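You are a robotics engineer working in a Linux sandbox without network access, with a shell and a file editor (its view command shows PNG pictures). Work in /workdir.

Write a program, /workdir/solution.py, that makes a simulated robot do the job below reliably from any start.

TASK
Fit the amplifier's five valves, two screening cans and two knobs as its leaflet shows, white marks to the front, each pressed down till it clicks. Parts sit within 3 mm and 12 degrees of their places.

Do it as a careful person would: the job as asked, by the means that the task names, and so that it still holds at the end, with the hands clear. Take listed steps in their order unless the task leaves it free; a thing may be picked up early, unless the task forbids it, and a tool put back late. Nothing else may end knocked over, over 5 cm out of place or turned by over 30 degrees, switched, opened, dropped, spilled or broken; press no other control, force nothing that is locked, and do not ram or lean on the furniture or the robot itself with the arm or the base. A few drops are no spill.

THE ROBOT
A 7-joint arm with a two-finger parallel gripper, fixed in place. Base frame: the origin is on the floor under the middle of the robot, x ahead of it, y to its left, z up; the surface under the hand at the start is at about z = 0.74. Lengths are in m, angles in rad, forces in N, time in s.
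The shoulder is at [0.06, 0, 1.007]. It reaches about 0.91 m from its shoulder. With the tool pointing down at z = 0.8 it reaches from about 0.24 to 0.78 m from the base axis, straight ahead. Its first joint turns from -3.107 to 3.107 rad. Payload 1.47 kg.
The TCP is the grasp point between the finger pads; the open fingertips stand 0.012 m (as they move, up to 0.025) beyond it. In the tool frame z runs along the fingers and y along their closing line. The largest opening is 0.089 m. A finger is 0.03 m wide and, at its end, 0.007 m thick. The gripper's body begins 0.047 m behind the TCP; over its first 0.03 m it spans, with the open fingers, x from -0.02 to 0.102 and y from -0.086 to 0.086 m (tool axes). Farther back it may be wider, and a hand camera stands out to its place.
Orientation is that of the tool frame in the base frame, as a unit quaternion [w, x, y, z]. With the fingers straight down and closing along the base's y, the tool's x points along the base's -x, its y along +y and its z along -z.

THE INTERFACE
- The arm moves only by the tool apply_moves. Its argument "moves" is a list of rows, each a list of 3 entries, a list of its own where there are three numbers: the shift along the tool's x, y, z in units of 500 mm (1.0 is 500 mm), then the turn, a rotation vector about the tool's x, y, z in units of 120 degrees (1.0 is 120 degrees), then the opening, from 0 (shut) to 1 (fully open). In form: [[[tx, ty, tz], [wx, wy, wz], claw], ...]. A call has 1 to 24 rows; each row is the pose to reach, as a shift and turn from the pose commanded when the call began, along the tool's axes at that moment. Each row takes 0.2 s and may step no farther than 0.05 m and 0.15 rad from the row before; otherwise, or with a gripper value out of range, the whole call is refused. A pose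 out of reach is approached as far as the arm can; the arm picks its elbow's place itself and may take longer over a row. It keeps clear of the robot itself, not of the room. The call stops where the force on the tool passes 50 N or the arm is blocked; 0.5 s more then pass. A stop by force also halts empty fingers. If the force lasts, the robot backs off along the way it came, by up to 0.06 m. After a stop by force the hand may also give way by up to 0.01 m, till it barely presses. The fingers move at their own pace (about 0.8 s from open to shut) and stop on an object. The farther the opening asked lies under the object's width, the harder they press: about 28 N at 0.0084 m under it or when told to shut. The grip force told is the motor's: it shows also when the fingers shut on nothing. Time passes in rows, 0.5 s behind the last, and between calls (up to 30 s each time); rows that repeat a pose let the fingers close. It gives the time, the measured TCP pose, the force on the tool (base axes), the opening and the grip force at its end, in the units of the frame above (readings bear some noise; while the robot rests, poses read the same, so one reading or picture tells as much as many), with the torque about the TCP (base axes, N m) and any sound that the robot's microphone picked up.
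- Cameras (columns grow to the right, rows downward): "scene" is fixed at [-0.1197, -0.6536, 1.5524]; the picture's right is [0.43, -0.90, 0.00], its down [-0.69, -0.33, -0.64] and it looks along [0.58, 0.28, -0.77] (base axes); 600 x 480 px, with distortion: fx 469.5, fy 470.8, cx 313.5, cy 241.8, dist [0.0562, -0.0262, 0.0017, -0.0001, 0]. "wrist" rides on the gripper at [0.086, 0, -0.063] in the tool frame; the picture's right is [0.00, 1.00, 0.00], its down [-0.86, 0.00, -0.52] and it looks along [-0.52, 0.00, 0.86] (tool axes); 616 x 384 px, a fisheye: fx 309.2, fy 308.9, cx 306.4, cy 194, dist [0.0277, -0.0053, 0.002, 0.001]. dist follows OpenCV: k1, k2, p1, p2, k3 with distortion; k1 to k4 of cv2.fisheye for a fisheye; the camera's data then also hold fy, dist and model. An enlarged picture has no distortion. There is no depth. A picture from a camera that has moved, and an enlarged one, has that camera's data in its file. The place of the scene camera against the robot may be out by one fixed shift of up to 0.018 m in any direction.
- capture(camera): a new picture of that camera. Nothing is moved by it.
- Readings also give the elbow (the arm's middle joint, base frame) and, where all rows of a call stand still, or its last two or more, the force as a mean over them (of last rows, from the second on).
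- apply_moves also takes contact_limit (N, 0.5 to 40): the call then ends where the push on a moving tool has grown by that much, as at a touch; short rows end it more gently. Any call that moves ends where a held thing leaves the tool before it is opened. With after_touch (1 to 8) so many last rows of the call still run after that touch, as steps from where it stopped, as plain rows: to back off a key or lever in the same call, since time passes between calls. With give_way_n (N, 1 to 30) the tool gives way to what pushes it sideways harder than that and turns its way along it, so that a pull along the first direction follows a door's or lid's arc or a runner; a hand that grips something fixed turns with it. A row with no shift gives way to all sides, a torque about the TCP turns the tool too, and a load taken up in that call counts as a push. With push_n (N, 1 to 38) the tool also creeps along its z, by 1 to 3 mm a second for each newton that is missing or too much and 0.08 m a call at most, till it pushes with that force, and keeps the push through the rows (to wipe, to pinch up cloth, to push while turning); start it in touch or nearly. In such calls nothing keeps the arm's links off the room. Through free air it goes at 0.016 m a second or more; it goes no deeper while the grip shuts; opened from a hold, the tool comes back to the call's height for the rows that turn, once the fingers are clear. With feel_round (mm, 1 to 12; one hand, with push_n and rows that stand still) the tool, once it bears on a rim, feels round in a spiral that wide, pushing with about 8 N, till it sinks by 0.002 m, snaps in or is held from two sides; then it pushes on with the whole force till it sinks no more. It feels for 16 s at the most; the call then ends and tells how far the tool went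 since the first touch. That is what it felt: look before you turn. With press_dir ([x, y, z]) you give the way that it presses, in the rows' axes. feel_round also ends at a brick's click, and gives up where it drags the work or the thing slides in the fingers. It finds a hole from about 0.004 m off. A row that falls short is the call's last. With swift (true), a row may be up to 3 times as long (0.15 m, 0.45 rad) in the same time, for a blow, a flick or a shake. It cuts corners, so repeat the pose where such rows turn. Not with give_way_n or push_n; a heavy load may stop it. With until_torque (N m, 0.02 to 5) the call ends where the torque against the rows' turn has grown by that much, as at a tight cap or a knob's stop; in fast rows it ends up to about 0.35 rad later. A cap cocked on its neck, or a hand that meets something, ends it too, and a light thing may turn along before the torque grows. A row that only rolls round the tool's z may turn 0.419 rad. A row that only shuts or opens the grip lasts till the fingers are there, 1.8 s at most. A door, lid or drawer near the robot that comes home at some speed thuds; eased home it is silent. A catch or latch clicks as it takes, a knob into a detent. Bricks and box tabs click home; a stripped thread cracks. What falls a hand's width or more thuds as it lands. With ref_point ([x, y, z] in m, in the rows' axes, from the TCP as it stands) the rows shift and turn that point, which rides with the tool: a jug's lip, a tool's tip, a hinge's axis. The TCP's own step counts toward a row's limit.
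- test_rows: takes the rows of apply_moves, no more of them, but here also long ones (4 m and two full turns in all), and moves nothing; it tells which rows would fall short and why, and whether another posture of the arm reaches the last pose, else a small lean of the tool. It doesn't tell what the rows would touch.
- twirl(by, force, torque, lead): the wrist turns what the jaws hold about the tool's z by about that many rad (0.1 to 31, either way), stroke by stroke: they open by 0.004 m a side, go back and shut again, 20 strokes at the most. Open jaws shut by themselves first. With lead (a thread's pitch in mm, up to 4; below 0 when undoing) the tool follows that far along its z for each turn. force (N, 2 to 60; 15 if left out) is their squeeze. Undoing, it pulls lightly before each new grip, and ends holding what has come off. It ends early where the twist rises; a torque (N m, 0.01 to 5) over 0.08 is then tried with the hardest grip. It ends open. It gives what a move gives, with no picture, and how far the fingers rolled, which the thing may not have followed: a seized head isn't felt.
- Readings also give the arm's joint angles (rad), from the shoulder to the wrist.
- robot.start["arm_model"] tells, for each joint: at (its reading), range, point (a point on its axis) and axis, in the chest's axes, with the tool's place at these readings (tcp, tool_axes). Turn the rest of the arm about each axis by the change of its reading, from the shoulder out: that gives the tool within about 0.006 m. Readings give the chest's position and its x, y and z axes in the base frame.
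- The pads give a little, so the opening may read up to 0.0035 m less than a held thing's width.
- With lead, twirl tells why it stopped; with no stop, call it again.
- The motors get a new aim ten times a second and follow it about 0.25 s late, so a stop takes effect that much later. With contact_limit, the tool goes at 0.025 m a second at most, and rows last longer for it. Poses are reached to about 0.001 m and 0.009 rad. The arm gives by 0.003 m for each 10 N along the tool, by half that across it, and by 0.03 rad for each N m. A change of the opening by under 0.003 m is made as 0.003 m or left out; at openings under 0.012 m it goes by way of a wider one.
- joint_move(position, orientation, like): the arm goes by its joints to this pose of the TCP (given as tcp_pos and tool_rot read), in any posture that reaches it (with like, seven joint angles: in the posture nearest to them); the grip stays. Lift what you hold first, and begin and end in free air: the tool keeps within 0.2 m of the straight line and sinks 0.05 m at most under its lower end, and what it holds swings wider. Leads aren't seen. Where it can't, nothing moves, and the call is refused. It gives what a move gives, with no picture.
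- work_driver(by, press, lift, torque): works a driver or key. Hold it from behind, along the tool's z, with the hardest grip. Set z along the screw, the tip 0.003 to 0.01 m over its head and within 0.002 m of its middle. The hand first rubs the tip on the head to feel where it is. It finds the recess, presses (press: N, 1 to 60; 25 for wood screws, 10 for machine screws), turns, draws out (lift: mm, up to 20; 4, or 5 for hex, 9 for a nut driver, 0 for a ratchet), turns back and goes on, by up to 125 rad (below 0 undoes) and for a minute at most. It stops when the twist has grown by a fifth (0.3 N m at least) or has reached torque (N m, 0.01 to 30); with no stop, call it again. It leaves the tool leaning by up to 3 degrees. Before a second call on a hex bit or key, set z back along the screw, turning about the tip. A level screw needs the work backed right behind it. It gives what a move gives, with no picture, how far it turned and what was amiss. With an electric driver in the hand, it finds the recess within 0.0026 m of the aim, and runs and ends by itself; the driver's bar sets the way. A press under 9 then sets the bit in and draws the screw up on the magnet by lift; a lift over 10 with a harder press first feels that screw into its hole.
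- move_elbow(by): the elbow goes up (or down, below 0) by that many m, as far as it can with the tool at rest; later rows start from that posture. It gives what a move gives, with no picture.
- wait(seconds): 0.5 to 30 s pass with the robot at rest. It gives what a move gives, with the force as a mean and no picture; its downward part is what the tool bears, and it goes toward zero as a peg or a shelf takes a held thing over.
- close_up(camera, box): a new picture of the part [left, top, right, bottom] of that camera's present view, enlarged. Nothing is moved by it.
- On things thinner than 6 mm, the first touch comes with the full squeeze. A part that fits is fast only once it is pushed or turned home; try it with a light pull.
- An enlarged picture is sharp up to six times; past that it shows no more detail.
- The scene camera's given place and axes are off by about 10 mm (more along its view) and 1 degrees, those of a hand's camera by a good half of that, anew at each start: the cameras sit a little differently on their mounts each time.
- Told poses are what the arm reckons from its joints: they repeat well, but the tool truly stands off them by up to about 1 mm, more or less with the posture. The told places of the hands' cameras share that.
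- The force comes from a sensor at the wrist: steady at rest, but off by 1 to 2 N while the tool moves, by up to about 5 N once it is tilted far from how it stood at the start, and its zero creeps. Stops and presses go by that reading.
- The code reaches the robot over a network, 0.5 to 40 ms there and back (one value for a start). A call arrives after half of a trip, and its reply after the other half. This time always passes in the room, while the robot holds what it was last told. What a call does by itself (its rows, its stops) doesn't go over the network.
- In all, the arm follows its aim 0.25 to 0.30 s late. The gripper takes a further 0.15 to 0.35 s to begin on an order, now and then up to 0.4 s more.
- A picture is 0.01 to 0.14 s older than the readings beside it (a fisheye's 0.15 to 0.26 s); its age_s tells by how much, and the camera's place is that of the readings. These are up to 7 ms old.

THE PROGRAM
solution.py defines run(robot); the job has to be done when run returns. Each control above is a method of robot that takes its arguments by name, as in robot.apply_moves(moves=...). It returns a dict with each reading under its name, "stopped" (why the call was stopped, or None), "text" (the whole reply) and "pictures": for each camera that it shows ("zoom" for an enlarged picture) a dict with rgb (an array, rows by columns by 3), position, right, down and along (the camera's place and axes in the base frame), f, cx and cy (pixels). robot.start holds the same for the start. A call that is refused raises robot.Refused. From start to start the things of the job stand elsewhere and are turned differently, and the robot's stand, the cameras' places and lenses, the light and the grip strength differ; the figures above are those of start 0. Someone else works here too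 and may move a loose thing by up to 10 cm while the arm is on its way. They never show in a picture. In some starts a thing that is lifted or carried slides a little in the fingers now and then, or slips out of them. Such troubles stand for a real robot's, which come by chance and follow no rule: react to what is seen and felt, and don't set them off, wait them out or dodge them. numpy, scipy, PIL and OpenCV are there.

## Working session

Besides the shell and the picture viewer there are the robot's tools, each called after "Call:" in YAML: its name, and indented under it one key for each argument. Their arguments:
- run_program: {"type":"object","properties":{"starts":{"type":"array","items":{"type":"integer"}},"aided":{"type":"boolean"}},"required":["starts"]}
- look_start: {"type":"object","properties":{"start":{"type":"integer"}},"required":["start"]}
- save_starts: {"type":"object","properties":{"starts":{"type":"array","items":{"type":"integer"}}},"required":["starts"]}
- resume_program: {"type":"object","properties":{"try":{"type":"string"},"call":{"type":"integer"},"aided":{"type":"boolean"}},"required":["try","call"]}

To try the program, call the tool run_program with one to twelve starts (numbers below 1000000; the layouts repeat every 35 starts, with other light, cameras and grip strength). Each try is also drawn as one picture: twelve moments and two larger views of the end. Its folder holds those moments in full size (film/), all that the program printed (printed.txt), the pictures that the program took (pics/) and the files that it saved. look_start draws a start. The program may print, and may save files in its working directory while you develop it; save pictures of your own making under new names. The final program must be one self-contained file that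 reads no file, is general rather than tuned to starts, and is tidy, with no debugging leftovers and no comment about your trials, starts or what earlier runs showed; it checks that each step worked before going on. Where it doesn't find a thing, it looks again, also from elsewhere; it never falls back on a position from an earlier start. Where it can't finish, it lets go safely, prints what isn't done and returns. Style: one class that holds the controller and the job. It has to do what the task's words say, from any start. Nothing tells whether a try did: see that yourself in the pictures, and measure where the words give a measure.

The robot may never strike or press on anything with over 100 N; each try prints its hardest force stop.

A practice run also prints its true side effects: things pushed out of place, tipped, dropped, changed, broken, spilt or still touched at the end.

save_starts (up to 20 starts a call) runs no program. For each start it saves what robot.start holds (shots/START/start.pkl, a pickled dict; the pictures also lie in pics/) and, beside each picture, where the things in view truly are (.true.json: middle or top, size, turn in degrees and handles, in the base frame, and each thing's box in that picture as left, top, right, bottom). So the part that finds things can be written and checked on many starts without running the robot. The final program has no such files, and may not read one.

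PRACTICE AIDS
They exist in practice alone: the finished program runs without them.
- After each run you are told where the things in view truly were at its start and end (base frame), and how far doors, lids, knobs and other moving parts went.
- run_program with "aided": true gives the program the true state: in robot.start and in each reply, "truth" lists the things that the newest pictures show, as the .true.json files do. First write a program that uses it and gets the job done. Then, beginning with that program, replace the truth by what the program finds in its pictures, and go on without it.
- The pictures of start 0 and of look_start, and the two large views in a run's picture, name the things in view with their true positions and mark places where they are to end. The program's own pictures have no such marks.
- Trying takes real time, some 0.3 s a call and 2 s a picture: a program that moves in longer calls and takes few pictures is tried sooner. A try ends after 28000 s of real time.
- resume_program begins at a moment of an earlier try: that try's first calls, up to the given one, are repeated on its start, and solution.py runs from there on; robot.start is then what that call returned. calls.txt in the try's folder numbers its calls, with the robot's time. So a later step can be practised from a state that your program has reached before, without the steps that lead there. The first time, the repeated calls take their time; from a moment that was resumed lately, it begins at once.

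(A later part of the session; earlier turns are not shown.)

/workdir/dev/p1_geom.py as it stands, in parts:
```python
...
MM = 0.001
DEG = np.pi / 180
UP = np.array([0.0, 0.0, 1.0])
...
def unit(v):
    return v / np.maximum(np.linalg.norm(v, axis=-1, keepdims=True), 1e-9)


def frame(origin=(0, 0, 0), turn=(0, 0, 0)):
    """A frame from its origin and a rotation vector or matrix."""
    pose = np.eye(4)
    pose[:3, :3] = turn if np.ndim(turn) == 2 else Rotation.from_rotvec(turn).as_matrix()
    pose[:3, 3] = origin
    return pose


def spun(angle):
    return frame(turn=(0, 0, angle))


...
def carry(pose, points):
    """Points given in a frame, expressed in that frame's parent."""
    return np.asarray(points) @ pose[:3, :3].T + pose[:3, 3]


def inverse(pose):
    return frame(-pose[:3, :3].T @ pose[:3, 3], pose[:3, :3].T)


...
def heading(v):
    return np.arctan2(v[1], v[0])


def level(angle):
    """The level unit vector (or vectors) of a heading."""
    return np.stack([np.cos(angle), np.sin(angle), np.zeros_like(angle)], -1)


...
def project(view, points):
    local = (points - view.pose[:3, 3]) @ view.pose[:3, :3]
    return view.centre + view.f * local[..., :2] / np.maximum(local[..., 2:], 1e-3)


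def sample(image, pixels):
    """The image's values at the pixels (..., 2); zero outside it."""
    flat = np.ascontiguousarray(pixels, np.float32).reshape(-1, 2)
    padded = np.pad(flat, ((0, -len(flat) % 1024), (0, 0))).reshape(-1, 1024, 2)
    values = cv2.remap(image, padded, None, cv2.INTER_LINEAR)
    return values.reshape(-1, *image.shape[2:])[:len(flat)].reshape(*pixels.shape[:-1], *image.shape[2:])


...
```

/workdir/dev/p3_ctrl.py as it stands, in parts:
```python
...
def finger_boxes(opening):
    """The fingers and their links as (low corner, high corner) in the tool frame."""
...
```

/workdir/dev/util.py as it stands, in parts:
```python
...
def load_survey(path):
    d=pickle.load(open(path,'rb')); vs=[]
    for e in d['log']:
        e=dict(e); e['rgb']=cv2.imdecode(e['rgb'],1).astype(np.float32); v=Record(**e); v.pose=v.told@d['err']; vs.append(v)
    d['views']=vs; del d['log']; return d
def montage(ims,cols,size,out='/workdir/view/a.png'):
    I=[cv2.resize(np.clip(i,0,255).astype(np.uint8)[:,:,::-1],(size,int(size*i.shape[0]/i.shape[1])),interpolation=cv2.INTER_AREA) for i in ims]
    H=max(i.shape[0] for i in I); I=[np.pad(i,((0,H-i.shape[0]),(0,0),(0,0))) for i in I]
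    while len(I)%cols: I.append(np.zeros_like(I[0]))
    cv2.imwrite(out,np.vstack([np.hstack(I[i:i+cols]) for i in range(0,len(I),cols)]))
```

View /workdir/view/a.png

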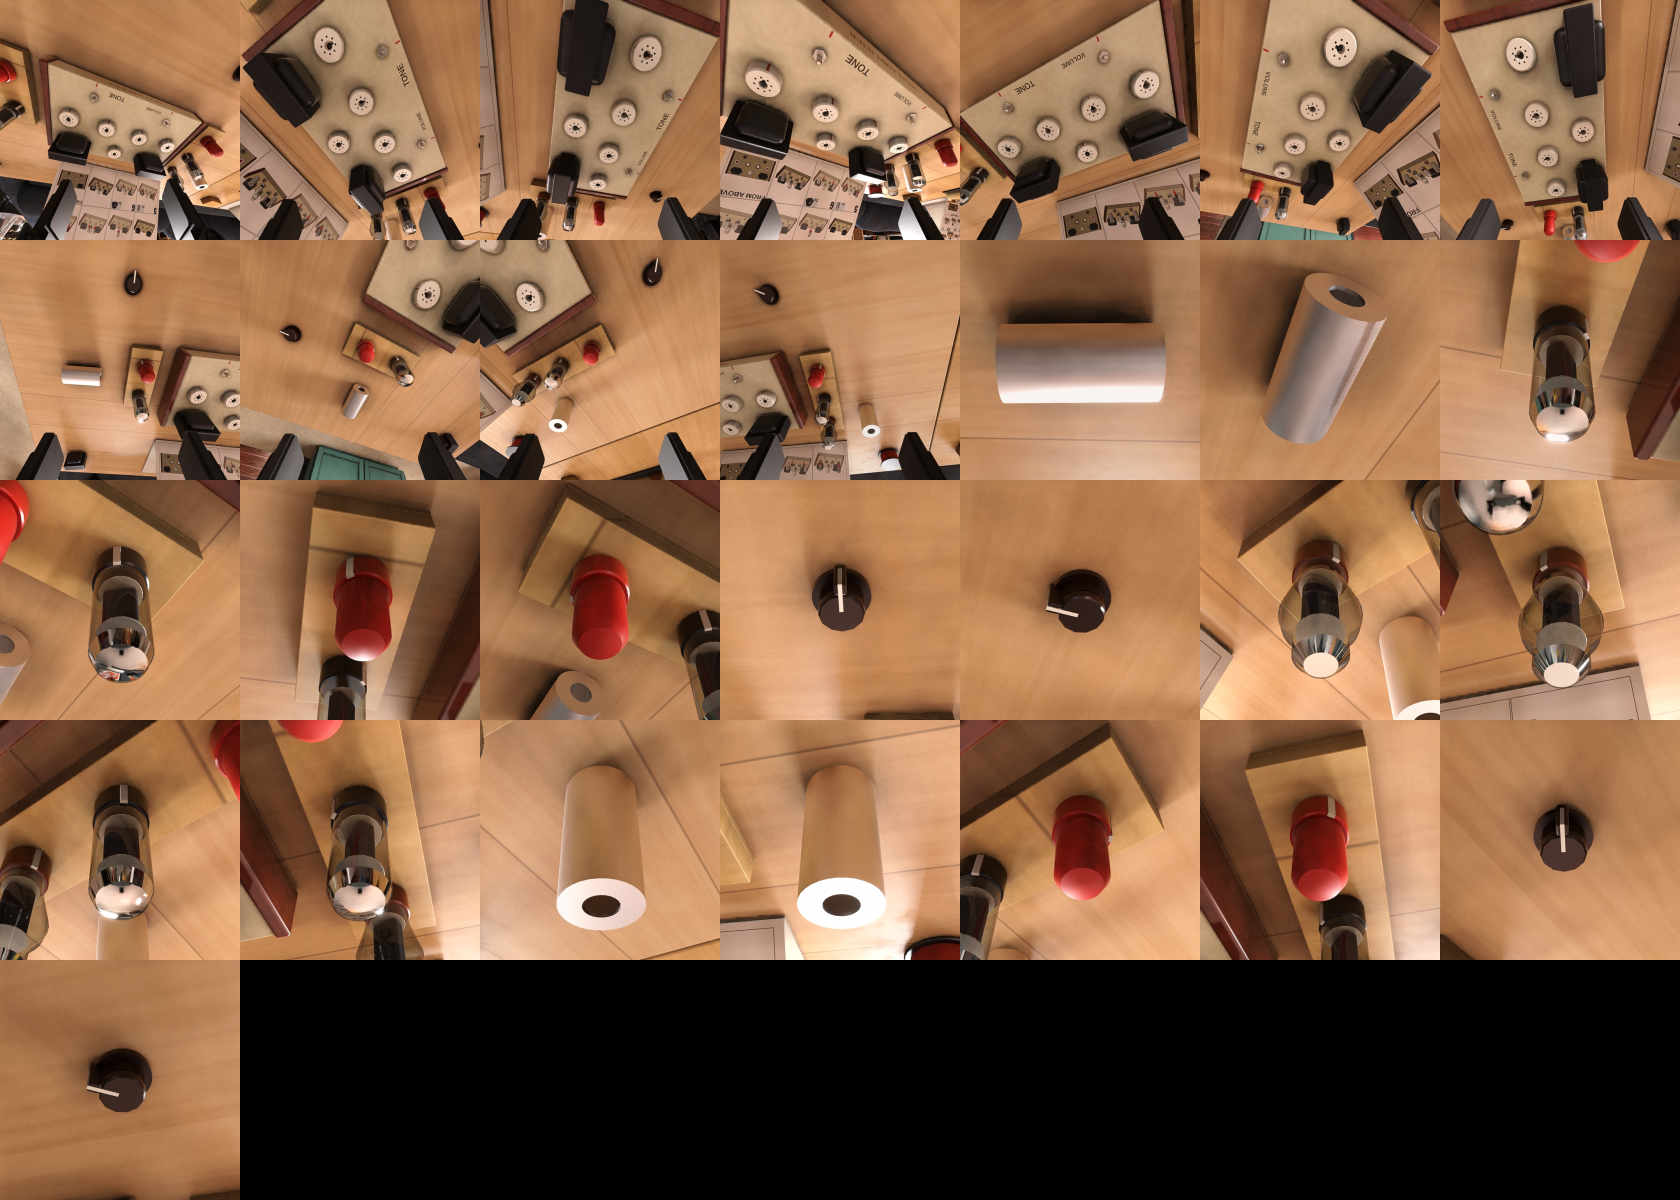

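Call:
run_program:
  starts: [3,5,8,9,13,17,28,30,32,11]
  aided: true

```text
start 3: the program ran to its end; ended at 204 s after 109 calls; force stops 0; side effects: none; picture: runs/012_start3/film.png
truly, at the start (base frame, m): brown based valve middle [0.691, 0.123, 0.798], turned -68.0 degrees; black based valve middle [0.616, 0.119, 0.796], turned -38.0 degrees; black based valve middle [0.585, -0.351, 0.796], turned -131.0 degrees; red valve middle [0.511, -0.362, 0.784], turned -46.0 degrees; red valve middle [0.549, 0.11, 0.784], turned 164.0 degrees; screening can middle [0.623, 0.244, 0.78], turned -53.0 degrees; screening can middle [0.621, -0.464, 0.78], turned -87.0 degrees; pointer knob middle [0.427, 0.177, 0.749], turned -83.0 degrees; pointer knob middle [0.424, -0.437, 0.749], turned -86.0 degrees; amplifier chassis middle [0.6, -0.12, 0.792], turned -90.0 degrees
truly, at the end (base frame, m): brown based valve middle [0.691, 0.123, 0.798], turned -68.0 degrees; black based valve middle [0.616, 0.119, 0.796], turned -38.0 degrees; black based valve middle [0.585, -0.351, 0.796], turned -131.0 degrees; red valve middle [0.511, -0.362, 0.784], turned -46.0 degrees; red valve middle [0.549, 0.11, 0.784], turned 164.0 degrees; screening can middle [0.623, 0.244, 0.78], turned -53.0 degrees; screening can middle [0.621, -0.464, 0.78], turned -87.0 degrees; pointer knob middle [0.427, 0.177, 0.749], turned -83.0 degrees; pointer knob middle [0.424, -0.437, 0.749], turned -86.0 degrees; long valve rack middle [0.616, 0.119, 0.751], turned -88.0 degrees; spool of wire middle [0.91, 0.28, 0.76], turned -90.0 degrees; amplifier chassis middle [0.6, -0.12, 0.792], turned -90.0 degrees; leeboard middle [0.595, 0.654, 0.771], turned 0.0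 degrees; cream rudder middle [0.54, 0.641, 0.771], turned 90.0 degrees; steering wheel middle [0.65, 0.658, 0.79], turned -90.0 degrees; fittings rack middle [0.65, 0.66, 0.76], turned -90.0 degrees
[ 1.5  2.9 -3.6] [-0.14  0.22 -0.57] [ 0.6002 -0.1195  0.8026] -179.92

start 5: the program ran to its end; ended at 210 s after 109 calls; force stops 0; side effects: none; picture: runs/012_start5/film.png
truly, at the start (base frame, m): brown based valve middle [0.608, 0.26, 0.798], turned 35.0 degrees; black based valve middle [0.54, 0.26, 0.796], turned -38.0 degrees; black based valve middle [0.599, -0.21, 0.796], turned -140.0 degrees; red valve middle [0.524, -0.211, 0.784], turned -55.0 degrees; red valve middle [0.465, 0.257, 0.784], turned -123.0 degrees; screening can middle [0.571, 0.358, 0.78], turned -114.0 degrees; screening can middle [0.606, -0.322, 0.78], turned -55.0 degrees; pointer knob middle [0.384, 0.365, 0.749], turned -129.0 degrees; pointer knob middle [0.469, -0.336, 0.749], turned -55.0 degrees; amplifier chassis middle [0.55, 0.03, 0.792], turned -90.0 degrees; short valve rack middle [0.561, -0.211, 0.751], turned -90.0 degrees; amplifier leaflet middle [0.85, 0.045, 0.873], turned -87.0 degrees; long valve rack middle [0.54, 0.26, 0.751], turned -88.0 degrees
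truly, at the end (base frame, m): brown based valve middle [0.608, 0.26, 0.798], turned 35.0 degrees; black based valve middle [0.54, 0.26, 0.796], turned -38.0 degrees; black based valve middle [0.599, -0.21, 0.796], turned -140.0 degrees; red valve middle [0.524, -0.211, 0.784], turned -55.0 degrees; red valve middle [0.465, 0.257, 0.784], turned -123.0 degrees; screening can middle [0.571, 0.358, 0.78], turned -114.0 degrees; screening can middle [0.606, -0.322, 0.78], turned -55.0 degrees; pointer knob middle [0.384, 0.365, 0.749], turned -129.0 degrees; pointer knob middle [0.469, -0.336, 0.749], turned -55.0 degrees; long valve rack middle [0.54, 0.26, 0.751], turned -88.0 degrees; amplifier chassis middle [0.55, 0.03, 0.792], turned -90.0 degrees
[-3.   2.  -6.8] [-0.27  0.24 -0.2 ] [0.5503 0.0305 0.8026] -180.0

start 8: the program ran to its end; ended at 203 s after 109 calls; force stops 0; side effects: none; picture: runs/012_start8/film.png
truly, at the start (base frame, m): brown based valve middle [0.67, 0.105, 0.798], turned -72.0 degrees; black based valve middle [0.595, 0.108, 0.796], turned -42.0 degrees; black based valve middle [0.656, -0.362, 0.796], turned -135.0 degrees; red valve middle [0.581, -0.369, 0.784], turned -50.0 degrees; red valve middle [0.52, 0.111, 0.784], turned -127.0 degrees; screening can middle [0.664, 0.214, 0.78], turned -88.0 degrees; screening can middle [0.492, -0.345, 0.78], turned -107.0 degrees; pointer knob middle [0.484, 0.208, 0.749], turned -68.0 degrees; pointer knob middle [0.59, -0.464, 0.749], turned -10.0 degrees; short valve rack middle [0.618, -0.365, 0.751], turned -85.0 degrees; amplifier chassis middle [0.6, -0.12, 0.792], turned -90.0 degrees
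truly, at the end (base frame, m): brown based valve middle [0.67, 0.105, 0.798], turned -72.0 degrees; black based valve middle [0.595, 0.108, 0.796], turned -42.0 degrees; black based valve middle [0.656, -0.362, 0.796], turned -135.0 degrees; red valve middle [0.581, -0.369, 0.784], turned -50.0 degrees; red valve middle [0.52, 0.111, 0.784], turned -127.0 degrees; screening can middle [0.664, 0.214, 0.78], turned -88.0 degrees; screening can middle [0.492, -0.345, 0.78], turned -107.0 degrees; pointer knob middle [0.484, 0.208, 0.749], turned -68.0 degrees; pointer knob middle [0.59, -0.464, 0.749], turned -10.0 degrees; long valve rack middle [0.595, 0.108, 0.751], turned -92.0 degrees; spool of wire middle [0.91, 0.28, 0.76], turned -90.0 degrees; amplifier chassis middle [0.6, -0.12, 0.792], turned -90.0 degrees; amplifier leaflet middle [0.833, -0.143, 0.873], turned -88.0 degrees
[6.4 2.2 5.1] [-0.58 -0.4   0.  ] [ 0.5995 -0.1198  0.8035] 179.97

start 9: the program ran to its end; ended at 206 s after 109 calls; force stops 0; side effects: none; picture: runs/012_start9/film.png
truly, at the start (base frame, m): brown based valve middle [0.629, 0.319, 0.798], turned -70.0 degrees; black based valve middle [0.554, 0.319, 0.796], turned -40.0 degrees; black based valve middle [0.57, -0.163, 0.796], turned -139.0 degrees; red valve middle [0.495, -0.164, 0.784], turned -54.0 degrees; red valve middle [0.479, 0.32, 0.784], turned -125.0 degrees; screening can middle [0.614, 0.441, 0.78], turned -59.0 degrees; screening can middle [0.691, -0.223, 0.78], turned -85.0 degrees; pointer knob middle [0.471, 0.403, 0.749], turned -137.0 degrees; pointer knob middle [0.524, -0.256, 0.749], turned -19.0 degrees; short valve rack middle [0.533, -0.164, 0.751], turned -89.0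 degrees; amplifier chassis middle [0.6, 0.08, 0.792], turned -90.0 degrees
truly, at the end (base frame, m): brown based valve middle [0.629, 0.319, 0.798], turned -70.0 degrees; black based valve middle [0.554, 0.319, 0.796], turned -40.0 degrees; black based valve middle [0.57, -0.163, 0.796], turned -139.0 degrees; red valve middle [0.495, -0.164, 0.784], turned -54.0 degrees; red valve middle [0.479, 0.32, 0.784], turned -125.0 degrees; screening can middle [0.614, 0.441, 0.78], turned -59.0 degrees; screening can middle [0.691, -0.223, 0.78], turned -85.0 degrees; pointer knob middle [0.471, 0.403, 0.749], turned -137.0 degrees; pointer knob middle [0.524, -0.256, 0.749], turned -19.0 degrees; long valve rack middle [0.554, 0.319, 0.751], turned -90.0 degrees; spool of wire middle [0.91, 0.48, 0.76], turned -90.0 degrees; amplifier chassis middle [0.6, 0.08, 0.792], turned -90.0 degrees; cream rudder middle [0.54, 0.841, 0.771], turned 90.0 degrees; leeboard middle [0.595, 0.854, 0.771], turned 0.0 degrees; steering wheel middle [0.65, 0.858, 0.79], turned -90.0 degrees; fittings rack middle [0.65, 0.86, 0.76], turned -90.0 degrees
[4.  2.6 1.8] [ 0.02  0.43 -0.22] [0.5994 0.0787 0.8016] 179.87

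start 13: the program ran to its end; ended at 202 s after 109 calls; force stops 0; side effects: none; picture: runs/012_start13/film.png
truly, at the start (base frame, m): brown based valve middle [0.631, 0.073, 0.798], turned -65.0 degrees; black based valve middle [0.556, 0.066, 0.796], turned -35.0 degrees; black based valve middle [0.62, -0.399, 0.796], turned -137.0 degrees; red valve middle [0.545, -0.403, 0.784], turned -52.0 degrees; red valve middle [0.481, 0.06, 0.784], turned -120.0 degrees; screening can middle [0.603, 0.204, 0.76], turned -11.0 degrees; screening can middle [0.642, -0.499, 0.76], turned -97.0 degrees; pointer knob middle [0.462, 0.174, 0.749], turned -120.0 degrees; pointer knob middle [0.437, -0.397, 0.749], turned -2.0 degrees; short valve rack middle [0.582, -0.401, 0.751], turned -87.0 degrees; amplifier chassis middle [0.6, -0.17, 0.792], turned -90.0 degrees
truly, at the end (base frame, m): brown based valve middle [0.631, 0.073, 0.798], turned -65.0 degrees; black based valve middle [0.556, 0.066, 0.796], turned -35.0 degrees; black based valve middle [0.62, -0.399, 0.796], turned -137.0 degrees; red valve middle [0.545, -0.403, 0.784], turned -52.0 degrees; red valve middle [0.481, 0.06, 0.784], turned -120.0 degrees; screening can middle [0.603, 0.204, 0.76], turned -11.0 degrees; screening can middle [0.642, -0.499, 0.76], turned -97.0 degrees; pointer knob middle [0.462, 0.174, 0.749], turned -120.0 degrees; pointer knob middle [0.437, -0.397, 0.749], turned -2.0 degrees; long valve rack middle [0.556, 0.066, 0.751], turned -85.0 degrees; spool of wire middle [0.91, 0.23, 0.76], turned -90.0 degrees; amplifier chassis middle [0.6, -0.17, 0.792], turned -90.0 degrees; cream rudder middle [0.54, 0.591, 0.771], turned 90.0 degrees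; leeboard middle [0.595, 0.604, 0.771], turned 0.0 degrees; steering wheel middle [0.65, 0.608, 0.79], turned -90.0 degrees; fittings rack middle [0.65, 0.61, 0.76], turned -90.0 degrees
[-3.2  3.1  0.2] [-0.02 -0.    0.16] [ 0.6008 -0.171   0.8021] -179.94

start 17: the program ran to its end; ended at 207 s after 109 calls; force stops 0; side effects: none; picture: runs/012_start17/film.png
truly, at the start (base frame, m): brown based valve middle [0.66, 0.07, 0.798], turned -70.0 degrees; black based valve middle [0.585, 0.07, 0.796], turned -40.0 degrees; black based valve middle [0.6, -0.402, 0.796], turned -145.0 degrees; red valve middle [0.525, -0.396, 0.784], turned -60.0 degrees; red valve middle [0.51, 0.07, 0.784], turned -125.0 degrees; screening can middle [0.637, 0.152, 0.76], turned 157.0 degrees; screening can middle [0.603, -0.539, 0.78], turned -69.0 degrees; pointer knob middle [0.395, 0.067, 0.749], turned -140.0 degrees; pointer knob middle [0.457, -0.514, 0.749], turned 128.0 degrees; short valve rack middle [0.562, -0.399, 0.751], turned -95.0 degrees; amplifier chassis middle [0.6, -0.17, 0.792], turned -90.0 degrees
truly, at the end (base frame, m): brown based valve middle [0.66, 0.07, 0.798], turned -70.0 degrees; black based valve middle [0.585, 0.07, 0.796], turned -40.0 degrees; black based valve middle [0.6, -0.402, 0.796], turned -145.0 degrees; red valve middle [0.525, -0.396, 0.784], turned -60.0 degrees; red valve middle [0.51, 0.07, 0.784], turned -125.0 degrees; screening can middle [0.637, 0.152, 0.76], turned 157.0 degrees; screening can middle [0.603, -0.539, 0.78], turned -69.0 degrees; pointer knob middle [0.395, 0.067, 0.749], turned -140.0 degrees; long valve rack middle [0.585, 0.07, 0.751], turned -90.0 degrees; spool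 of wire middle [0.91, 0.23, 0.76], turned -90.0 degrees; amplifier chassis middle [0.6, -0.17, 0.792], turned -90.0 degrees; amplifier leaflet middle [0.836, -0.167, 0.873], turned -94.0 degrees
[-3.6  2.  -2. ] [-0.2  -0.43 -0.17] [ 0.5999 -0.1706  0.8024] -179.83

start 28: the program ran to its end; ended at 204 s after 109 calls; force stops 0; side effects: none; picture: runs/012_start28/film.png
truly, at the start (base frame, m): brown based valve middle [0.717, 0.209, 0.798], turned -74.0 degrees; black based valve middle [0.642, 0.213, 0.796], turned -44.0 degrees; black based valve middle [0.697, -0.26, 0.796], turned -143.0 degrees; red valve middle [0.628, -0.263, 0.784], turned -95.0 degrees; red valve middle [0.567, 0.218, 0.784], turned -129.0 degrees; screening can middle [0.638, 0.317, 0.76], turned 73.0 degrees; screening can middle [0.715, -0.348, 0.78], turned -64.0 degrees; pointer knob middle [0.473, 0.287, 0.749], turned -121.0 degrees; pointer knob middle [0.648, -0.367, 0.749], turned 32.0 degrees; amplifier chassis middle [0.65, -0.02, 0.792], turned -90.0 degrees
truly, at the end (base frame, m): brown based valve middle [0.717, 0.209, 0.798], turned -74.0 degrees; black based valve middle [0.642, 0.213, 0.796], turned -44.0 degrees; black based valve middle [0.697, -0.26, 0.796], turned -143.0 degrees; red valve middle [0.628, -0.263, 0.784], turned -95.0 degrees; red valve middle [0.567, 0.218, 0.784], turned -129.0 degrees; screening can middle [0.638, 0.317, 0.76], turned 73.0 degrees; screening can middle [0.715, -0.348, 0.78], turned -64.0 degrees; pointer knob middle [0.473, 0.287, 0.749], turned -121.0 degrees; pointer knob middle [0.648, -0.367, 0.749], turned 32.0 degrees; long valve rack middle [0.642, 0.213, 0.751], turned -94.0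 degrees; amplifier chassis middle [0.65, -0.02, 0.792], turned -90.0 degrees; spool of wire middle [0.96, 0.38, 0.76], turned -90.0 degrees; cream rudder middle [0.59, 0.741, 0.771], turned 90.0 degrees; leeboard middle [0.645, 0.754, 0.771], turned 0.0 degrees
[ 6.5  0.7 -9.8] [-0.1  -0.05 -0.05] [ 0.6506 -0.02    0.8021] 179.88

start 30: the program ran to its end; ended at 207 s after 109 calls; force stops 0; side effects: none; picture: runs/012_start30/film.png
truly, at the start (base frame, m): brown based valve middle [0.724, 0.205, 0.798], turned -74.0 degrees; black based valve middle [0.649, 0.21, 0.796], turned -44.0 degrees; black based valve middle [0.61, -0.253, 0.796], turned -140.0 degrees; red valve middle [0.535, -0.252, 0.784], turned -55.0 degrees; red valve middle [0.574, 0.214, 0.784], turned -129.0 degrees; screening can middle [0.581, 0.309, 0.76], turned -170.0 degrees; screening can middle [0.63, -0.374, 0.76], turned -121.0 degrees; pointer knob middle [0.415, 0.311, 0.749], turned -180.0 degrees; pointer knob middle [0.482, -0.353, 0.749], turned -42.0 degrees; short valve rack middle [0.572, -0.252, 0.751], turned -90.0 degrees
truly, at the end (base frame, m): brown based valve middle [0.724, 0.205, 0.798], turned -74.0 degrees; black based valve middle [0.649, 0.21, 0.796], turned -44.0 degrees; black based valve middle [0.61, -0.253, 0.796], turned -140.0 degrees; red valve middle [0.535, -0.252, 0.784], turned -55.0 degrees; red valve middle [0.574, 0.214, 0.784], turned -129.0 degrees; screening can middle [0.581, 0.309, 0.76], turned -170.0 degrees; screening can middle [0.63, -0.374, 0.76], turned -121.0 degrees; pointer knob middle [0.415, 0.311, 0.749], turned -180.0 degrees; pointer knob middle [0.482, -0.353, 0.749], turned -42.0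 degrees; long valve rack middle [0.649, 0.21, 0.751], turned -94.0 degrees; amplifier chassis middle [0.6, -0.02, 0.792], turned -90.0 degrees
[-0.9  0.4  5.4] [-0.46  0.32 -0.07] [ 0.5997 -0.021   0.8023] 179.95

start 32: the program ran to its end; ended at 203 s after 109 calls; force stops 0; side effects: none; picture: runs/012_start32/film.png
truly, at the start (base frame, m): brown based valve middle [0.545, 0.158, 0.798], turned -71.0 degrees; black based valve middle [0.47, 0.16, 0.796], turned -41.0 degrees; black based valve middle [0.571, -0.305, 0.796], turned -139.0 degrees; red valve middle [0.496, -0.306, 0.784], turned -54.0 degrees; red valve middle [0.395, 0.161, 0.784], turned -126.0 degrees; screening can middle [0.644, 0.18, 0.76], turned 110.0 degrees; screening can middle [0.581, -0.42, 0.78], turned -68.0 degrees; pointer knob middle [0.506, 0.258, 0.749], turned -111.0 degrees; pointer knob middle [0.433, -0.413, 0.749], turned -61.0 degrees; amplifier chassis middle [0.55, -0.07, 0.792], turned -90.0 degrees; short valve rack middle [0.534, -0.306, 0.751], turned -89.0 degrees; amplifier leaflet middle [0.808, -0.11, 0.873], turned -94.0 degrees
truly, at the end (base frame, m): brown based valve middle [0.545, 0.158, 0.798], turned -71.0 degrees; black based valve middle [0.47, 0.16, 0.796], turned -41.0 degrees; red valve middle [0.395, 0.161, 0.784], turned -126.0 degrees; screening can middle [0.644, 0.18, 0.76], turned 110.0 degrees; pointer knob middle [0.506, 0.258, 0.749], turned -111.0 degrees; pointer knob middle [0.433, -0.413, 0.749], turned -61.0 degrees; long valve rack middle [0.47, 0.16, 0.751], turned -91.0 degrees; amplifier chassis middle [0.55, -0.07, 0.792], turned -90.0 degrees; spool of wire middle [0.86, 0.33, 0.76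], turned -90.0 degrees
[-5.7  1.4  5.2] [0.35 0.83 0.19] [ 0.5497 -0.0695  0.8018] 179.93

start 11: the program ran to its end; ended at 209 s after 109 calls; force stops 0; side effects: none; picture: runs/012_start11/film.png
truly, at the start (base frame, m): brown based valve middle [0.666, 0.259, 0.798], turned -72.0 degrees; black based valve middle [0.591, 0.261, 0.796], turned -42.0 degrees; black based valve middle [0.646, -0.204, 0.796], turned -138.0 degrees; red valve middle [0.571, -0.206, 0.784], turned -53.0 degrees; red valve middle [0.516, 0.264, 0.784], turned -127.0 degrees; screening can middle [0.588, 0.385, 0.76], turned -105.0 degrees; screening can middle [0.574, -0.308, 0.78], turned -99.0 degrees; pointer knob middle [0.415, 0.313, 0.749], turned -172.0 degrees; pointer knob middle [0.419, -0.212, 0.749], turned -3.0 degrees; amplifier chassis middle [0.6, 0.03, 0.792], turned -90.0 degrees; long valve rack middle [0.591, 0.261, 0.751], turned -92.0 degrees; short valve rack middle [0.609, -0.205, 0.751], turned -88.0 degrees
truly, at the end (base frame, m): brown based valve middle [0.666, 0.259, 0.798], turned -72.0 degrees; black based valve middle [0.591, 0.261, 0.796], turned -42.0 degrees; black based valve middle [0.646, -0.204, 0.796], turned -138.0 degrees; red valve middle [0.571, -0.206, 0.784], turned -53.0 degrees; red valve middle [0.516, 0.264, 0.784], turned -127.0 degrees; screening can middle [0.588, 0.385, 0.76], turned -105.0 degrees; screening can middle [0.574, -0.308, 0.78], turned -99.0 degrees; pointer knob middle [0.415, 0.313, 0.749], turned -172.0 degrees; pointer knob middle [0.419, -0.212, 0.749], turned -3.0 degrees; long valve rack middle [0.591, 0.261, 0.751], turned -92.0 degrees; spool of wire middle [0.91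, 0.43, 0.76], turned -90.0 degrees; amplifier chassis middle [0.6, 0.03, 0.792], turned -90.0 degrees; amplifier leaflet middle [0.89, 0.13, 0.873], turned -90.0 degrees; leeboard middle [0.595, 0.804, 0.771], turned 0.0 degrees; steering wheel middle [0.65, 0.808, 0.79], turned -90.0 degrees
[1.4 3.1 4.5] [ 0.18  0.44 -0.06] [0.6006 0.0306 0.8012] -179.93
```

```bash
cd /workdir; cat > dev/p2_vis.py <<'E'


# ---------------------------------------------------------------- parts and their outlines

def part_kind(name, radius, height, spigot, rims, walls, **more):
    """A body of revolution, given in mm.

    rims: (z, radius, whether it shows from the side, the end that it lies on: 1 top, -1 underside, 0 neither)
    walls: (z, radius, z, radius) of the cones and cylinders that make its silhouette
    """
    return Record(name=name, radius=radius * MM, height=height * MM, spigot=spigot * MM,
                  rims=np.array(rims) * [MM, MM, 1, 1], walls=np.array(walls) * MM, **more)


BASE_RIMS, BASE_WALL = [(0, 15.75, 1, -1), (17, 15.75, 1, 0)], (1, 15.75, 16, 15.75)
BROWN = part_kind("brown valve", 21, 86, 14, BASE_RIMS + [(64.5, 12, 1, 0), (80, 12, 1, 0), (86, 7.5, 1, 1)],
                  [BASE_WALL, (26, 15, 48, 21)])
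BLACK = part_kind("black valve", 16, 82, 14, BASE_RIMS + [(60.5, 12, 1, 0), (71, 14, 1, 0), (80, 10, 1, 1)],
                  [BASE_WALL, (24, 15, 70, 15)])
RED = part_kind("red valve", 16, 58, 14, BASE_RIMS + [(57, 9.5, 1, 1)], [BASE_WALL, (24, 13.5, 50, 13.5)])
CAN = part_kind("screening can", 20.5, 80, 0, [(0, 20.5, 1, -1), (80, 20.5, 1, 1), (80, 8, 0, 1), (0, 18.5, 0, -1)],
                [(2, 20.5, 78, 20.5)])
KNOB = part_kind("knob", 16, 19, 0, [(0, 16, 1, -1), (18, 12, 1, 1)], [(5, 12, 17, 12)])


def outline(kind, origins, axes, eye, count):
    """Edge points, their tangents and whether they show, for N poses: (N, M, 3), (N, M, 3), (N, M)."""
    sight = eye - origins
    eye_z = (sight * axes).sum(1, keepdims=True)
    toward = sight - eye_z * axes
    eye_r = np.linalg.norm(toward, axis=1, keepdims=True) + 1e-9
    basis = np.stack([toward / eye_r, np.cross(axes, toward / eye_r), axes], 1)
    points, tangents, shows = [], [], []
    angles = (np.arange(count) + 0.5) * 2 * np.pi / count + 0 * eye_z
    for z, radius, from_side, end in kind.rims:
        points.append(radius * level(angles) + z * UP)
        tangents.append(level(angles + np.pi / 2))
        shows.append((from_side * np.cos(angles) * eye_r > radius) | (end * (eye_z - z) > 0.12 * eye_r))
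    for (z0, r0, z1, r1), side in product(kind.walls, (-1, 1)):
        grazing = (r0 + (r1 - r0) * (eye_z - z0) / (z1 - z0)) / eye_r
        outward = level(side * np.arccos(np.clip(grazing, -1, 1)))
        shares = np.linspace(0, 1, max(2, int(count * (z1 - z0) / 0.12)))[:, None]
        run = (r1 - r0) * outward + (z1 - z0) * UP
        points.append(r0 * outward + z0 * UP + shares * run)
        tangents.append(unit(run) + 0 * shares)
        shows.append((abs(grazing) < 0.9) & (shares.T >= 0))
    return (origins[:, None] + np.concatenate(points, 1) @ basis, np.concatenate(tangents, 1) @ basis,
            np.concatenate(shows, 1))


def outline_pixels(kind, origins, axes, view, count):
    """The outline in a picture: pixels, unit normals and whether each can be seen there."""
    points, tangents, shows = outline(kind, origins, axes, view.pose[:3, 3], count)
    pixels = project(view, points)
    along = unit(project(view, points + 0.2 * MM * tangents) - pixels)
    return pixels, along[..., ::-1] * [-1, 1], shows & (sample(open_field(view), pixels) > 0.99)


def open_field(view):
    """1 where the picture shows the room, 0 where it shows the fingers."""
    if not hasattr(view, "free"):
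        view.free = np.ones(view.rgb.shape[:2], np.float32)
        for low, high in [*finger_boxes(view.width), ([-0.03, -0.06, -0.06], [0.024, 0.06, -0.047])]:
            corners = np.array(list(product(*zip(np.array(low) - 1.2 * MM, np.array(high) + 1.2 * MM))))
            pixels = np.clip(project(view, carry(view.tool, corners)), -2e4, 2e4)
            cv2.fillConvexPoly(view.free, cv2.convexHull(pixels.astype(np.int32)), 0)
    return view.free


def tones(view):
    """The picture on a scale on which equal steps are about equally sure."""
    return np.log(view.rgb + 0.3 * np.median(view.rgb.mean(2)) + 4)


def edge_field(view, blur):
    """Per pixel the direction of the edge through it, as a doubled angle weighted from 0 to 1."""
    fields = vars(view).setdefault("fields", {})
    blur = max(round(2 * blur) / 2, 1.0)
    if blur not in fields:
        smooth = cv2.GaussianBlur(tones(view), (0, 0), blur)
        gx, gy = np.gradient(smooth * np.float32(2.5 * blur), axis=(1, 0))
        xx, yy, xy = (gx * gx).mean(2), (gy * gy).mean(2), (gx * gy).mean(2)
        fields[blur] = np.dstack([xx - yy, 2 * xy]) / (xx + yy + 0.05 ** 2)[..., None]
    return fields[blur]


def edge_scores(kind, origins, axes, view, slack, count=20):
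    """For N poses the sum of their outline's agreement with the picture's edges, and its number of points."""
    blur = slack * view.f / np.linalg.norm(origins.mean(0) - view.pose[:3, 3])
    pixels, normals, shows = outline_pixels(kind, origins, axes, view, count)
    doubled = np.stack([normals[..., 0] ** 2 - normals[..., 1] ** 2, 2 * normals[..., 0] * normals[..., 1]], -1)
    return ((sample(edge_field(view, blur), pixels) * doubled).sum(-1) * shows).sum(1), shows.sum(1)


def nearest_edges(view, pixels, normals, reach):
    """The offset along each normal of the likeliest edge within `reach` pixels, and its weight."""
    steps = np.arange(-np.ceil(reach) - 2, np.ceil(reach) + 2.1, 0.5)
    lines = pixels[:, None] + steps[:, None] * normals[:, None]
    along = normals[:, None, ::-1] * [-1, 1]
    if not hasattr(view, "smooth"):
        view.smooth = cv2.GaussianBlur(np.sqrt(view.rgb + 8), (0, 0), 0.9)
    profile = np.mean([sample(view.smooth, lines + k * along) for k in (-3, -1.5, 0, 1.5, 3)], axis=0)
    slope = np.linalg.norm(profile[:, 2:] - profile[:, :-2], axis=2) / profile.mean((1, 2))[:, None]
    middle = slope[:, 1:-1]
    peaks = (middle >= slope[:, :-2]) & (middle > slope[:, 2:])
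    merit = peaks * np.sqrt(middle) * np.exp(-0.5 * (steps[2:-2] / reach) ** 2)
    rows, k = np.arange(len(pixels)), merit.argmax(1)
    before, peak, after = (slope[rows, k + i] for i in range(3))
    offsets = steps[k + 2] + 0.25 * np.clip((after - before) / (2 * peak - before - after + 1e-9), -1, 1)
    return offsets, peaks[rows, k] * peak ** 2 / (peak ** 2 + 0.02 ** 2)


def fit_outline(kind, pose, views, freedoms, reaches=(2.5, 1.2, 0.6, 0.4)):
    """Fits a part's frame to the edges in the views: (frame, share of its outline that lies on edges).

    freedoms: rows of (shift, turn about the part's middle) in the base frame, each as large as is expected.
    """
    middle = carry(pose, [0, 0, kind.height / 2])

    def placed(x):
        twist = x @ freedoms
        return frame(middle + twist[:3], twist[3:]) @ frame(-middle) @ pose

    def pixels_at(x, view):
        moved = placed(x)
        return [a[0] for a in outline_pixels(kind, moved[None, :3, 3], moved[None, :3, 2], view, 72)]

    x, share = np.zeros(len(freedoms)), 0.0
    for reach in reaches:
        gaps, slopes, weights = [], [], []
        for view in views:
            scale = view.f * MM / np.linalg.norm(middle - view.pose[:3, 3])
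            pixels, normals, shows = pixels_at(x, view)
            if shows.any():
                offsets, sure = nearest_edges(view, pixels[shows], normals[shows], max(reach * scale, 1.5))
                moved = [(pixels_at(x + 0.01 * e, view)[0] - pixels) / 0.01 for e in np.eye(len(x))]
                gaps.append(offsets / max(scale, 2))
                slopes.append((np.array(moved) * normals).sum(2).T[shows] / max(scale, 2))
                weights.append(sure)
        if not gaps:
            break
        gaps, slopes, weights = np.concatenate(gaps), np.concatenate(slopes), np.concatenate(weights)
        change = np.zeros(len(x))
        for spread in reach * np.array([1, 0.7, 0.5, 0.35, 0.35]):
            trust = weights / (1 + ((gaps - slopes @ change) / spread) ** 2) / (3 * spread) ** 2
            change = np.linalg.solve(slopes.T * trust @ slopes + np.eye(len(x)), slopes.T * trust @ gaps - x)
        x = x + change
        share = np.mean(weights * (abs(gaps - slopes @ change) < 0.4))
    return placed(x), share
E
cat >> dev/util.py <<'E'
def src(*parts):
    g={}
    exec('\n'.join(open(f'/workdir/dev/{p}.py').read() for p in parts),g); return g
def draw(g,view,kind,pose,im=None,col=(0,255,0)):
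    im=255*(view.rgb/255)**0.7 if im is None else im
    px,n,s=g['outline_pixels'](kind,pose[None,:3,3],pose[None,:3,2],view,72)
    for p in px[0][s[0]]: cv2.circle(im,(int(p[0]*16),int(p[1]*16)),16,col,-1,cv2.LINE_AA,4)
    return im
def true_pose(g,t):
    kind={'bro':'BROWN','bla':'BLACK','red':'RED','scr':'CAN','poi':'KNOB'}.get(t['name'][:3])
    if kind is None: return None,None
    k=g[kind]; a=np.radians(t['yaw']-90); c=np.array(t['centre'],float)
    if t['tilt']>45:
        u=np.array([np.cos(a),np.sin(a),0]); R=np.stack([[0,0,1],np.cross(u,[0,0,1]),u],1); c[2]=0.7605
        return k,g['frame'](c-u*k.height/2,R)
    c[2]=t['foot_top_z'][0]+k.spigot
    if kind=='KNOB': c[:2]-=0.001*np.array([np.cos(a),np.sin(a)])
    return k,g['frame'](c,(0,0,a))
E
cat > dev/t2.py <<'E'
from util import *
g=src('p1_geom','p2_vis','p3_ctrl'); globals().update(g)
ims=[]
F=np.diag([3e-3,3e-3,1e-3,0.002,0.002,0.05])
for s in (17,30):
  d=load_survey(glob.glob(f'runs/01[12]_start{s}/survey.pkl')[0]); vs=[v for v in d['views'] if not isinstance(v.tag,str)]
  seen=set()
  for a,b in zip(vs[::2],vs[1::2]):
    k,P=true_pose(g,a.tag); Q,sh=fit_outline(k,P,[a,b],F)
    print(k.name,a.tag['tilt'],(Q[:3,3]-P[:3,3])*1e3,round(sh,2))
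    if (s==17 and k.name not in seen) or a.tag['tilt']: ims.append(draw(g,b,k,Q)[60:560,60:560])
    seen.add(k.name)
montage(ims,4,430)
E
python3 dev/t2.py
```

```text
screening can 0 [0.91 0.02 0.21] 0.55
knob 0 [ 0.42  0.02 -0.09] 0.78
black valve 0 [-0.58 -0.28  0.11] 0.71
red valve 0 [ 0.25 -0.12 -0.82] 0.66
knob 0 [ 0.33 -0.09  0.15] 0.7
brown valve 0 [ 0.01 -0.51  0.28] 0.78
black valve 0 [ 0.03 -0.67  0.14] 0.74
red valve 0 [ 0.12 -0.49  0.1 ] 0.7
screening can 90 [-0.42  0.03  0.2 ] 0.13
screening can 90 [ 0.44  0.34 -0.02] 0.14
knob 0 [-0.01 -0.67 -0.12] 0.79
black valve 0 [-0.61  0.13  0.22] 0.74
red valve 0 [-0.6  -0.77 -0.4 ] 0.72
brown valve 0 [-0.35 -0.44 -0.56] 0.61
black valve 0 [-0.36 -1.08 -0.56] 0.74
red valve 0 [-0.31 -0.18 -0.85] 0.76
screening can 90 [ 0.06 -0.    0.02] 0.09
knob 0 [-0.72 -0.47  0.09] 0.72
```

View /workdir/view/a.png

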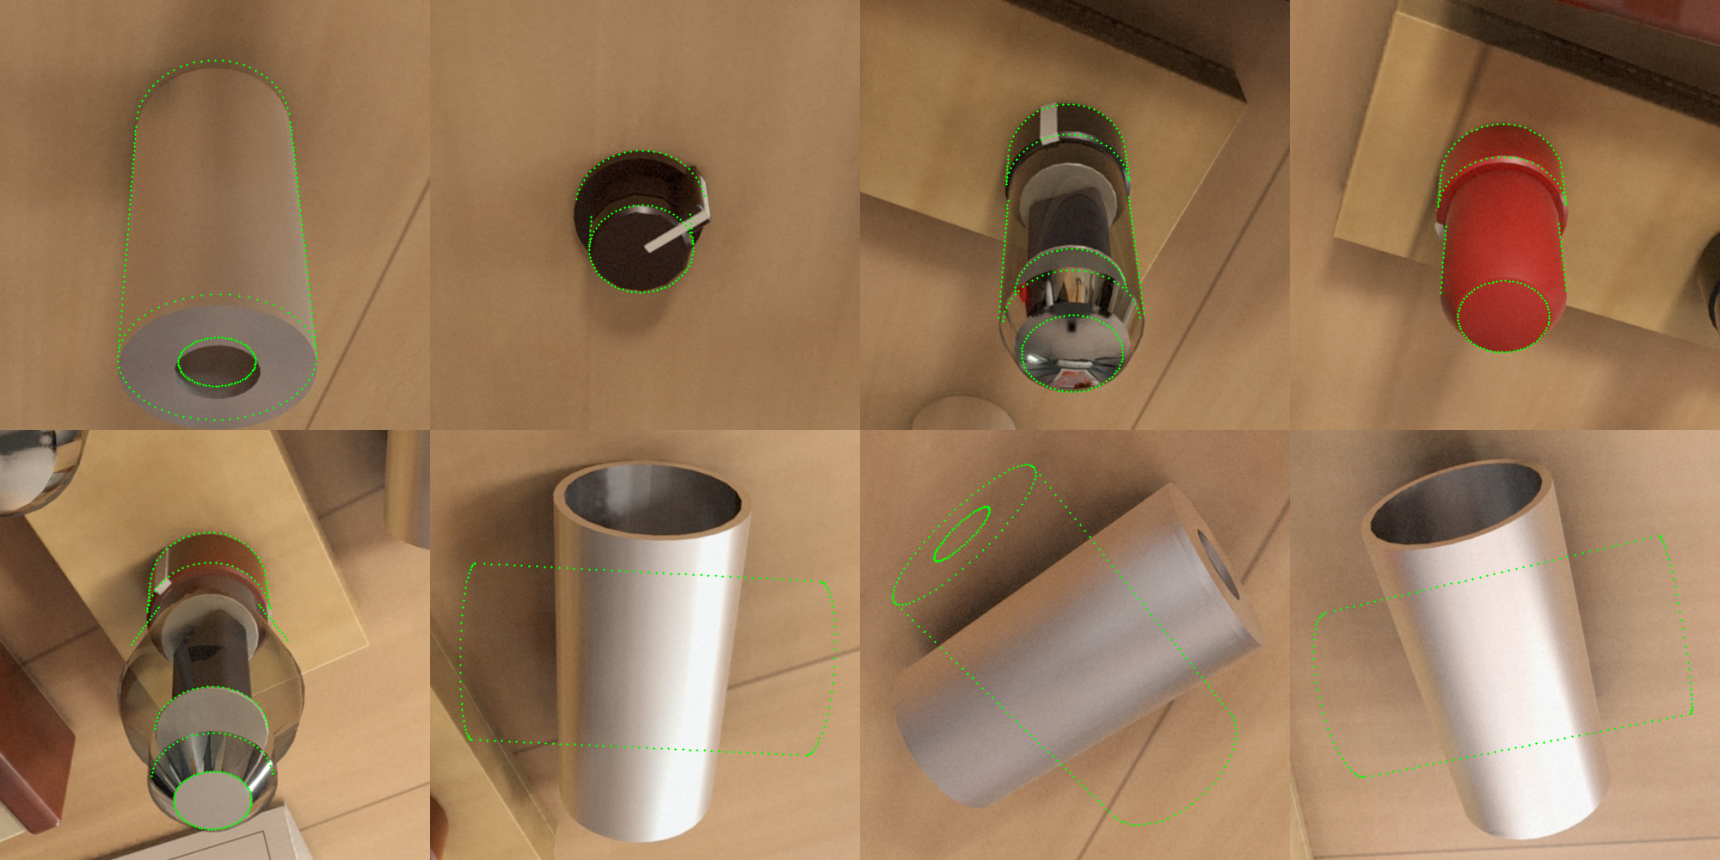

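```bash
cd /workdir; cat > dev/t3.py <<'E'
from util import *
g=src('p1_geom','p2_vis','p3_ctrl'); globals().update(g)
import copy
F=np.diag([3e-3,3e-3,0.5e-3,0.002,0.002,0.05])
acc={}
Z=np.arange(-4,90,0.25)*1e-3; Rr=np.arange(5,23,0.25)*1e-3
for f in sorted(glob.glob('runs/01[12]_start*/survey.pkl')):
  d=load_survey(f); vs=[v for v in d['views'] if not isinstance(v.tag,str)]
  for a,b in zip(vs[::2],vs[1::2]):
    k,P=true_pose(g,a.tag); P[:3,3]+=d['chassis'][:3,3]-np.r_[np.round(d['chassis'][:2,3]*100)/100 if 'start0' not in f else [0.481,-0.438],0.802]
    if a.tag['tilt']:
        c=carry(P,[0,0,0.04]); r=[fit_outline(k,frame(c)@spun(t*DEG)@frame(-c)@P,[a,b],F,(4,2.5,1.2,0.6)) for t in (90,-90)]
        print('lying',[round(x[1],2) for x in r],end=';'); Q=max(r,key=lambda x:x[1])[0]
    else: Q,sh=fit_outline(k,P,[a,b],F,(4,2.5,1.2,0.6))
    if k is CAN: print(a.tag['tilt'],(carry(Q,[0,0,0.04])-carry(P,[0,0,0.04]))*1e3)
    for v in (a,b):
        sm=cv2.GaussianBlur(np.log(v.rgb+30),(0,0),0.8); gx,gy=np.gradient(sm,axis=(1,0))
        e=carry(inverse(Q),v.pose[:3,3]); ph=heading(e)+np.radians(np.arange(-177,180,6))
        pts=Rr[None,:,None,None]*level(ph)+Z[:,None,None,None]*UP
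        px=project(v,carry(Q,pts)); t=unit(project(v,carry(Q,pts+2e-4*level(ph+np.pi/2)))-px)
        gn=np.linalg.norm(sample(gx,px)*-t[...,1:]+sample(gy,px)*t[...,:1],axis=-1); gt=np.linalg.norm(sample(gx,px)*t[...,:1]+sample(gy,px)*t[...,1:],axis=-1)
        s=np.sqrt(gn)-np.sqrt(gt); fr=abs(np.arange(-177,180,6))<90
        acc.setdefault(k.name,[]).append(np.stack([s[...,fr].mean(-1),s[...,~fr].mean(-1)]))
ims=[]
from scipy.ndimage import maximum_filter
for n,A in acc.items():
    A=np.mean(A,0)
    for i,nm in enumerate(('front','back')):
        m=A[i]; pk=np.argwhere((m==maximum_filter(m,7))&(m>0.45*m.max()))
        print(n,nm,[(float(round(Z[a]*1e3,2)),float(round(Rr[b]*1e3,2)),float(round(m[a,b],2))) for a,b in pk])
E
python3 dev/t3.py
```

```text
lying [np.float32(0.75), np.float32(0.81)];90 [-0.28  1.32  0.15]
0 [ 0.58  0.54 -0.27]
0 [0.31 0.19 0.11]
0 [-0.29  0.28 -0.67]
0 [ 0.49  0.68 -0.09]
lying [np.float32(0.81), np.float32(0.94)];90 [-0.71  0.37  0.06]
lying [np.float32(0.73), np.float32(0.78)];90 [-0.03  0.49 -1.19]
lying [np.float32(0.75), np.float32(0.81)];90 [-0.56  0.04  0.13]
0 [ 0.93  0.61 -0.03]
lying [np.float32(0.46), np.float32(0.59)];90 [ 0.31  0.06 -0.5 ]
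0 [ 0.3   1.08 -0.12]
lying [np.float32(0.8), np.float32(0.86)];90 [-0.01  0.02 -0.34]
0 [-0.51  0.42  0.09]
0 [-0.18  0.96  0.49]
lying [np.float32(0.68), np.float32(0.75)];90 [-0.18  1.04 -0.28]
lying [np.float32(0.69), np.float32(0.81)];90 [-0.   -0.34  0.06]
0 [0.81 0.01 0.6 ]
lying [np.float32(0.4), np.float32(0.4)];90 [-0.78  0.75 -0.75]
0 [-0.83  1.54 -1.03]
0 [-1.41 -0.3  -1.26]
0 [0.27 0.42 0.  ]
0 [0.08 0.3  0.19]
0 [0.27 0.05 0.75]
0 [0.7  0.92 0.87]
screening can front [(0.0, 20.5, 0.18), (79.75, 8.75, 0.24), (80.0, 20.5, 0.21)]
screening can back [(80.0, 8.75, 0.22), (80.0, 20.5, 0.13)]
black valve front [(0.25, 15.75, 0.2), (17.25, 16.0, 0.26), (18.75, 14.75, 0.24), (21.0, 14.75, 0.21), (25.25, 12.0, 0.32), (31.25, 15.0, 0.18), (60.25, 12.0, 0.27), (65.0, 15.0, 0.17), (71.75, 14.5, 0.18), (78.75, 11.5, 0.19)]
black valve back [(17.0, 16.0, 0.12), (25.25, 12.0, 0.13), (58.5, 8.5, 0.13), (60.25, 7.25, 0.14), (61.75, 6.0, 0.15), (71.75, 15.0, 0.16), (74.0, 14.25, 0.14), (77.25, 12.75, 0.2), (78.75, 11.5, 0.23)]
red valve front [(0.5, 15.75, 0.17), (14.75, 13.0, 0.12), (17.5, 16.0, 0.18), (18.75, 15.0, 0.17), (19.25, 13.25, 0.12), (35.5, 13.5, 0.09), (37.75, 13.5, 0.09), (40.5, 13.5, 0.1), (42.25, 13.5, 0.1), (43.75, 13.5, 0.1), (44.75, 13.5, 0.1), (48.0, 13.5, 0.09), (56.5, 10.0, 0.18)]
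red valve back [(50.25, 13.5, 0.15), (56.25, 10.0, 0.23)]
knob front [(-0.5, 15.75, 0.27), (4.25, 16.0, 0.21), (14.25, 12.0, 0.15), (18.0, 11.75, 0.13), (19.0, 10.75, 0.18)]
knob back [(17.75, 11.75, 0.3)]
brown valve front [(0.5, 15.75, 0.18), (17.5, 16.0, 0.2), (18.75, 15.0, 0.17), (25.75, 12.0, 0.25), (28.0, 9.25, 0.14), (29.5, 9.5, 0.14), (32.25, 15.5, 0.16), (52.5, 21.0, 0.18), (64.75, 12.0, 0.26), (80.75, 13.0, 0.17), (86.0, 7.5, 0.31)]
brown valve back [(60.25, 19.0, 0.18), (80.25, 13.0, 0.32), (84.5, 9.75, 0.2), (86.0, 7.5, 0.29)]
```

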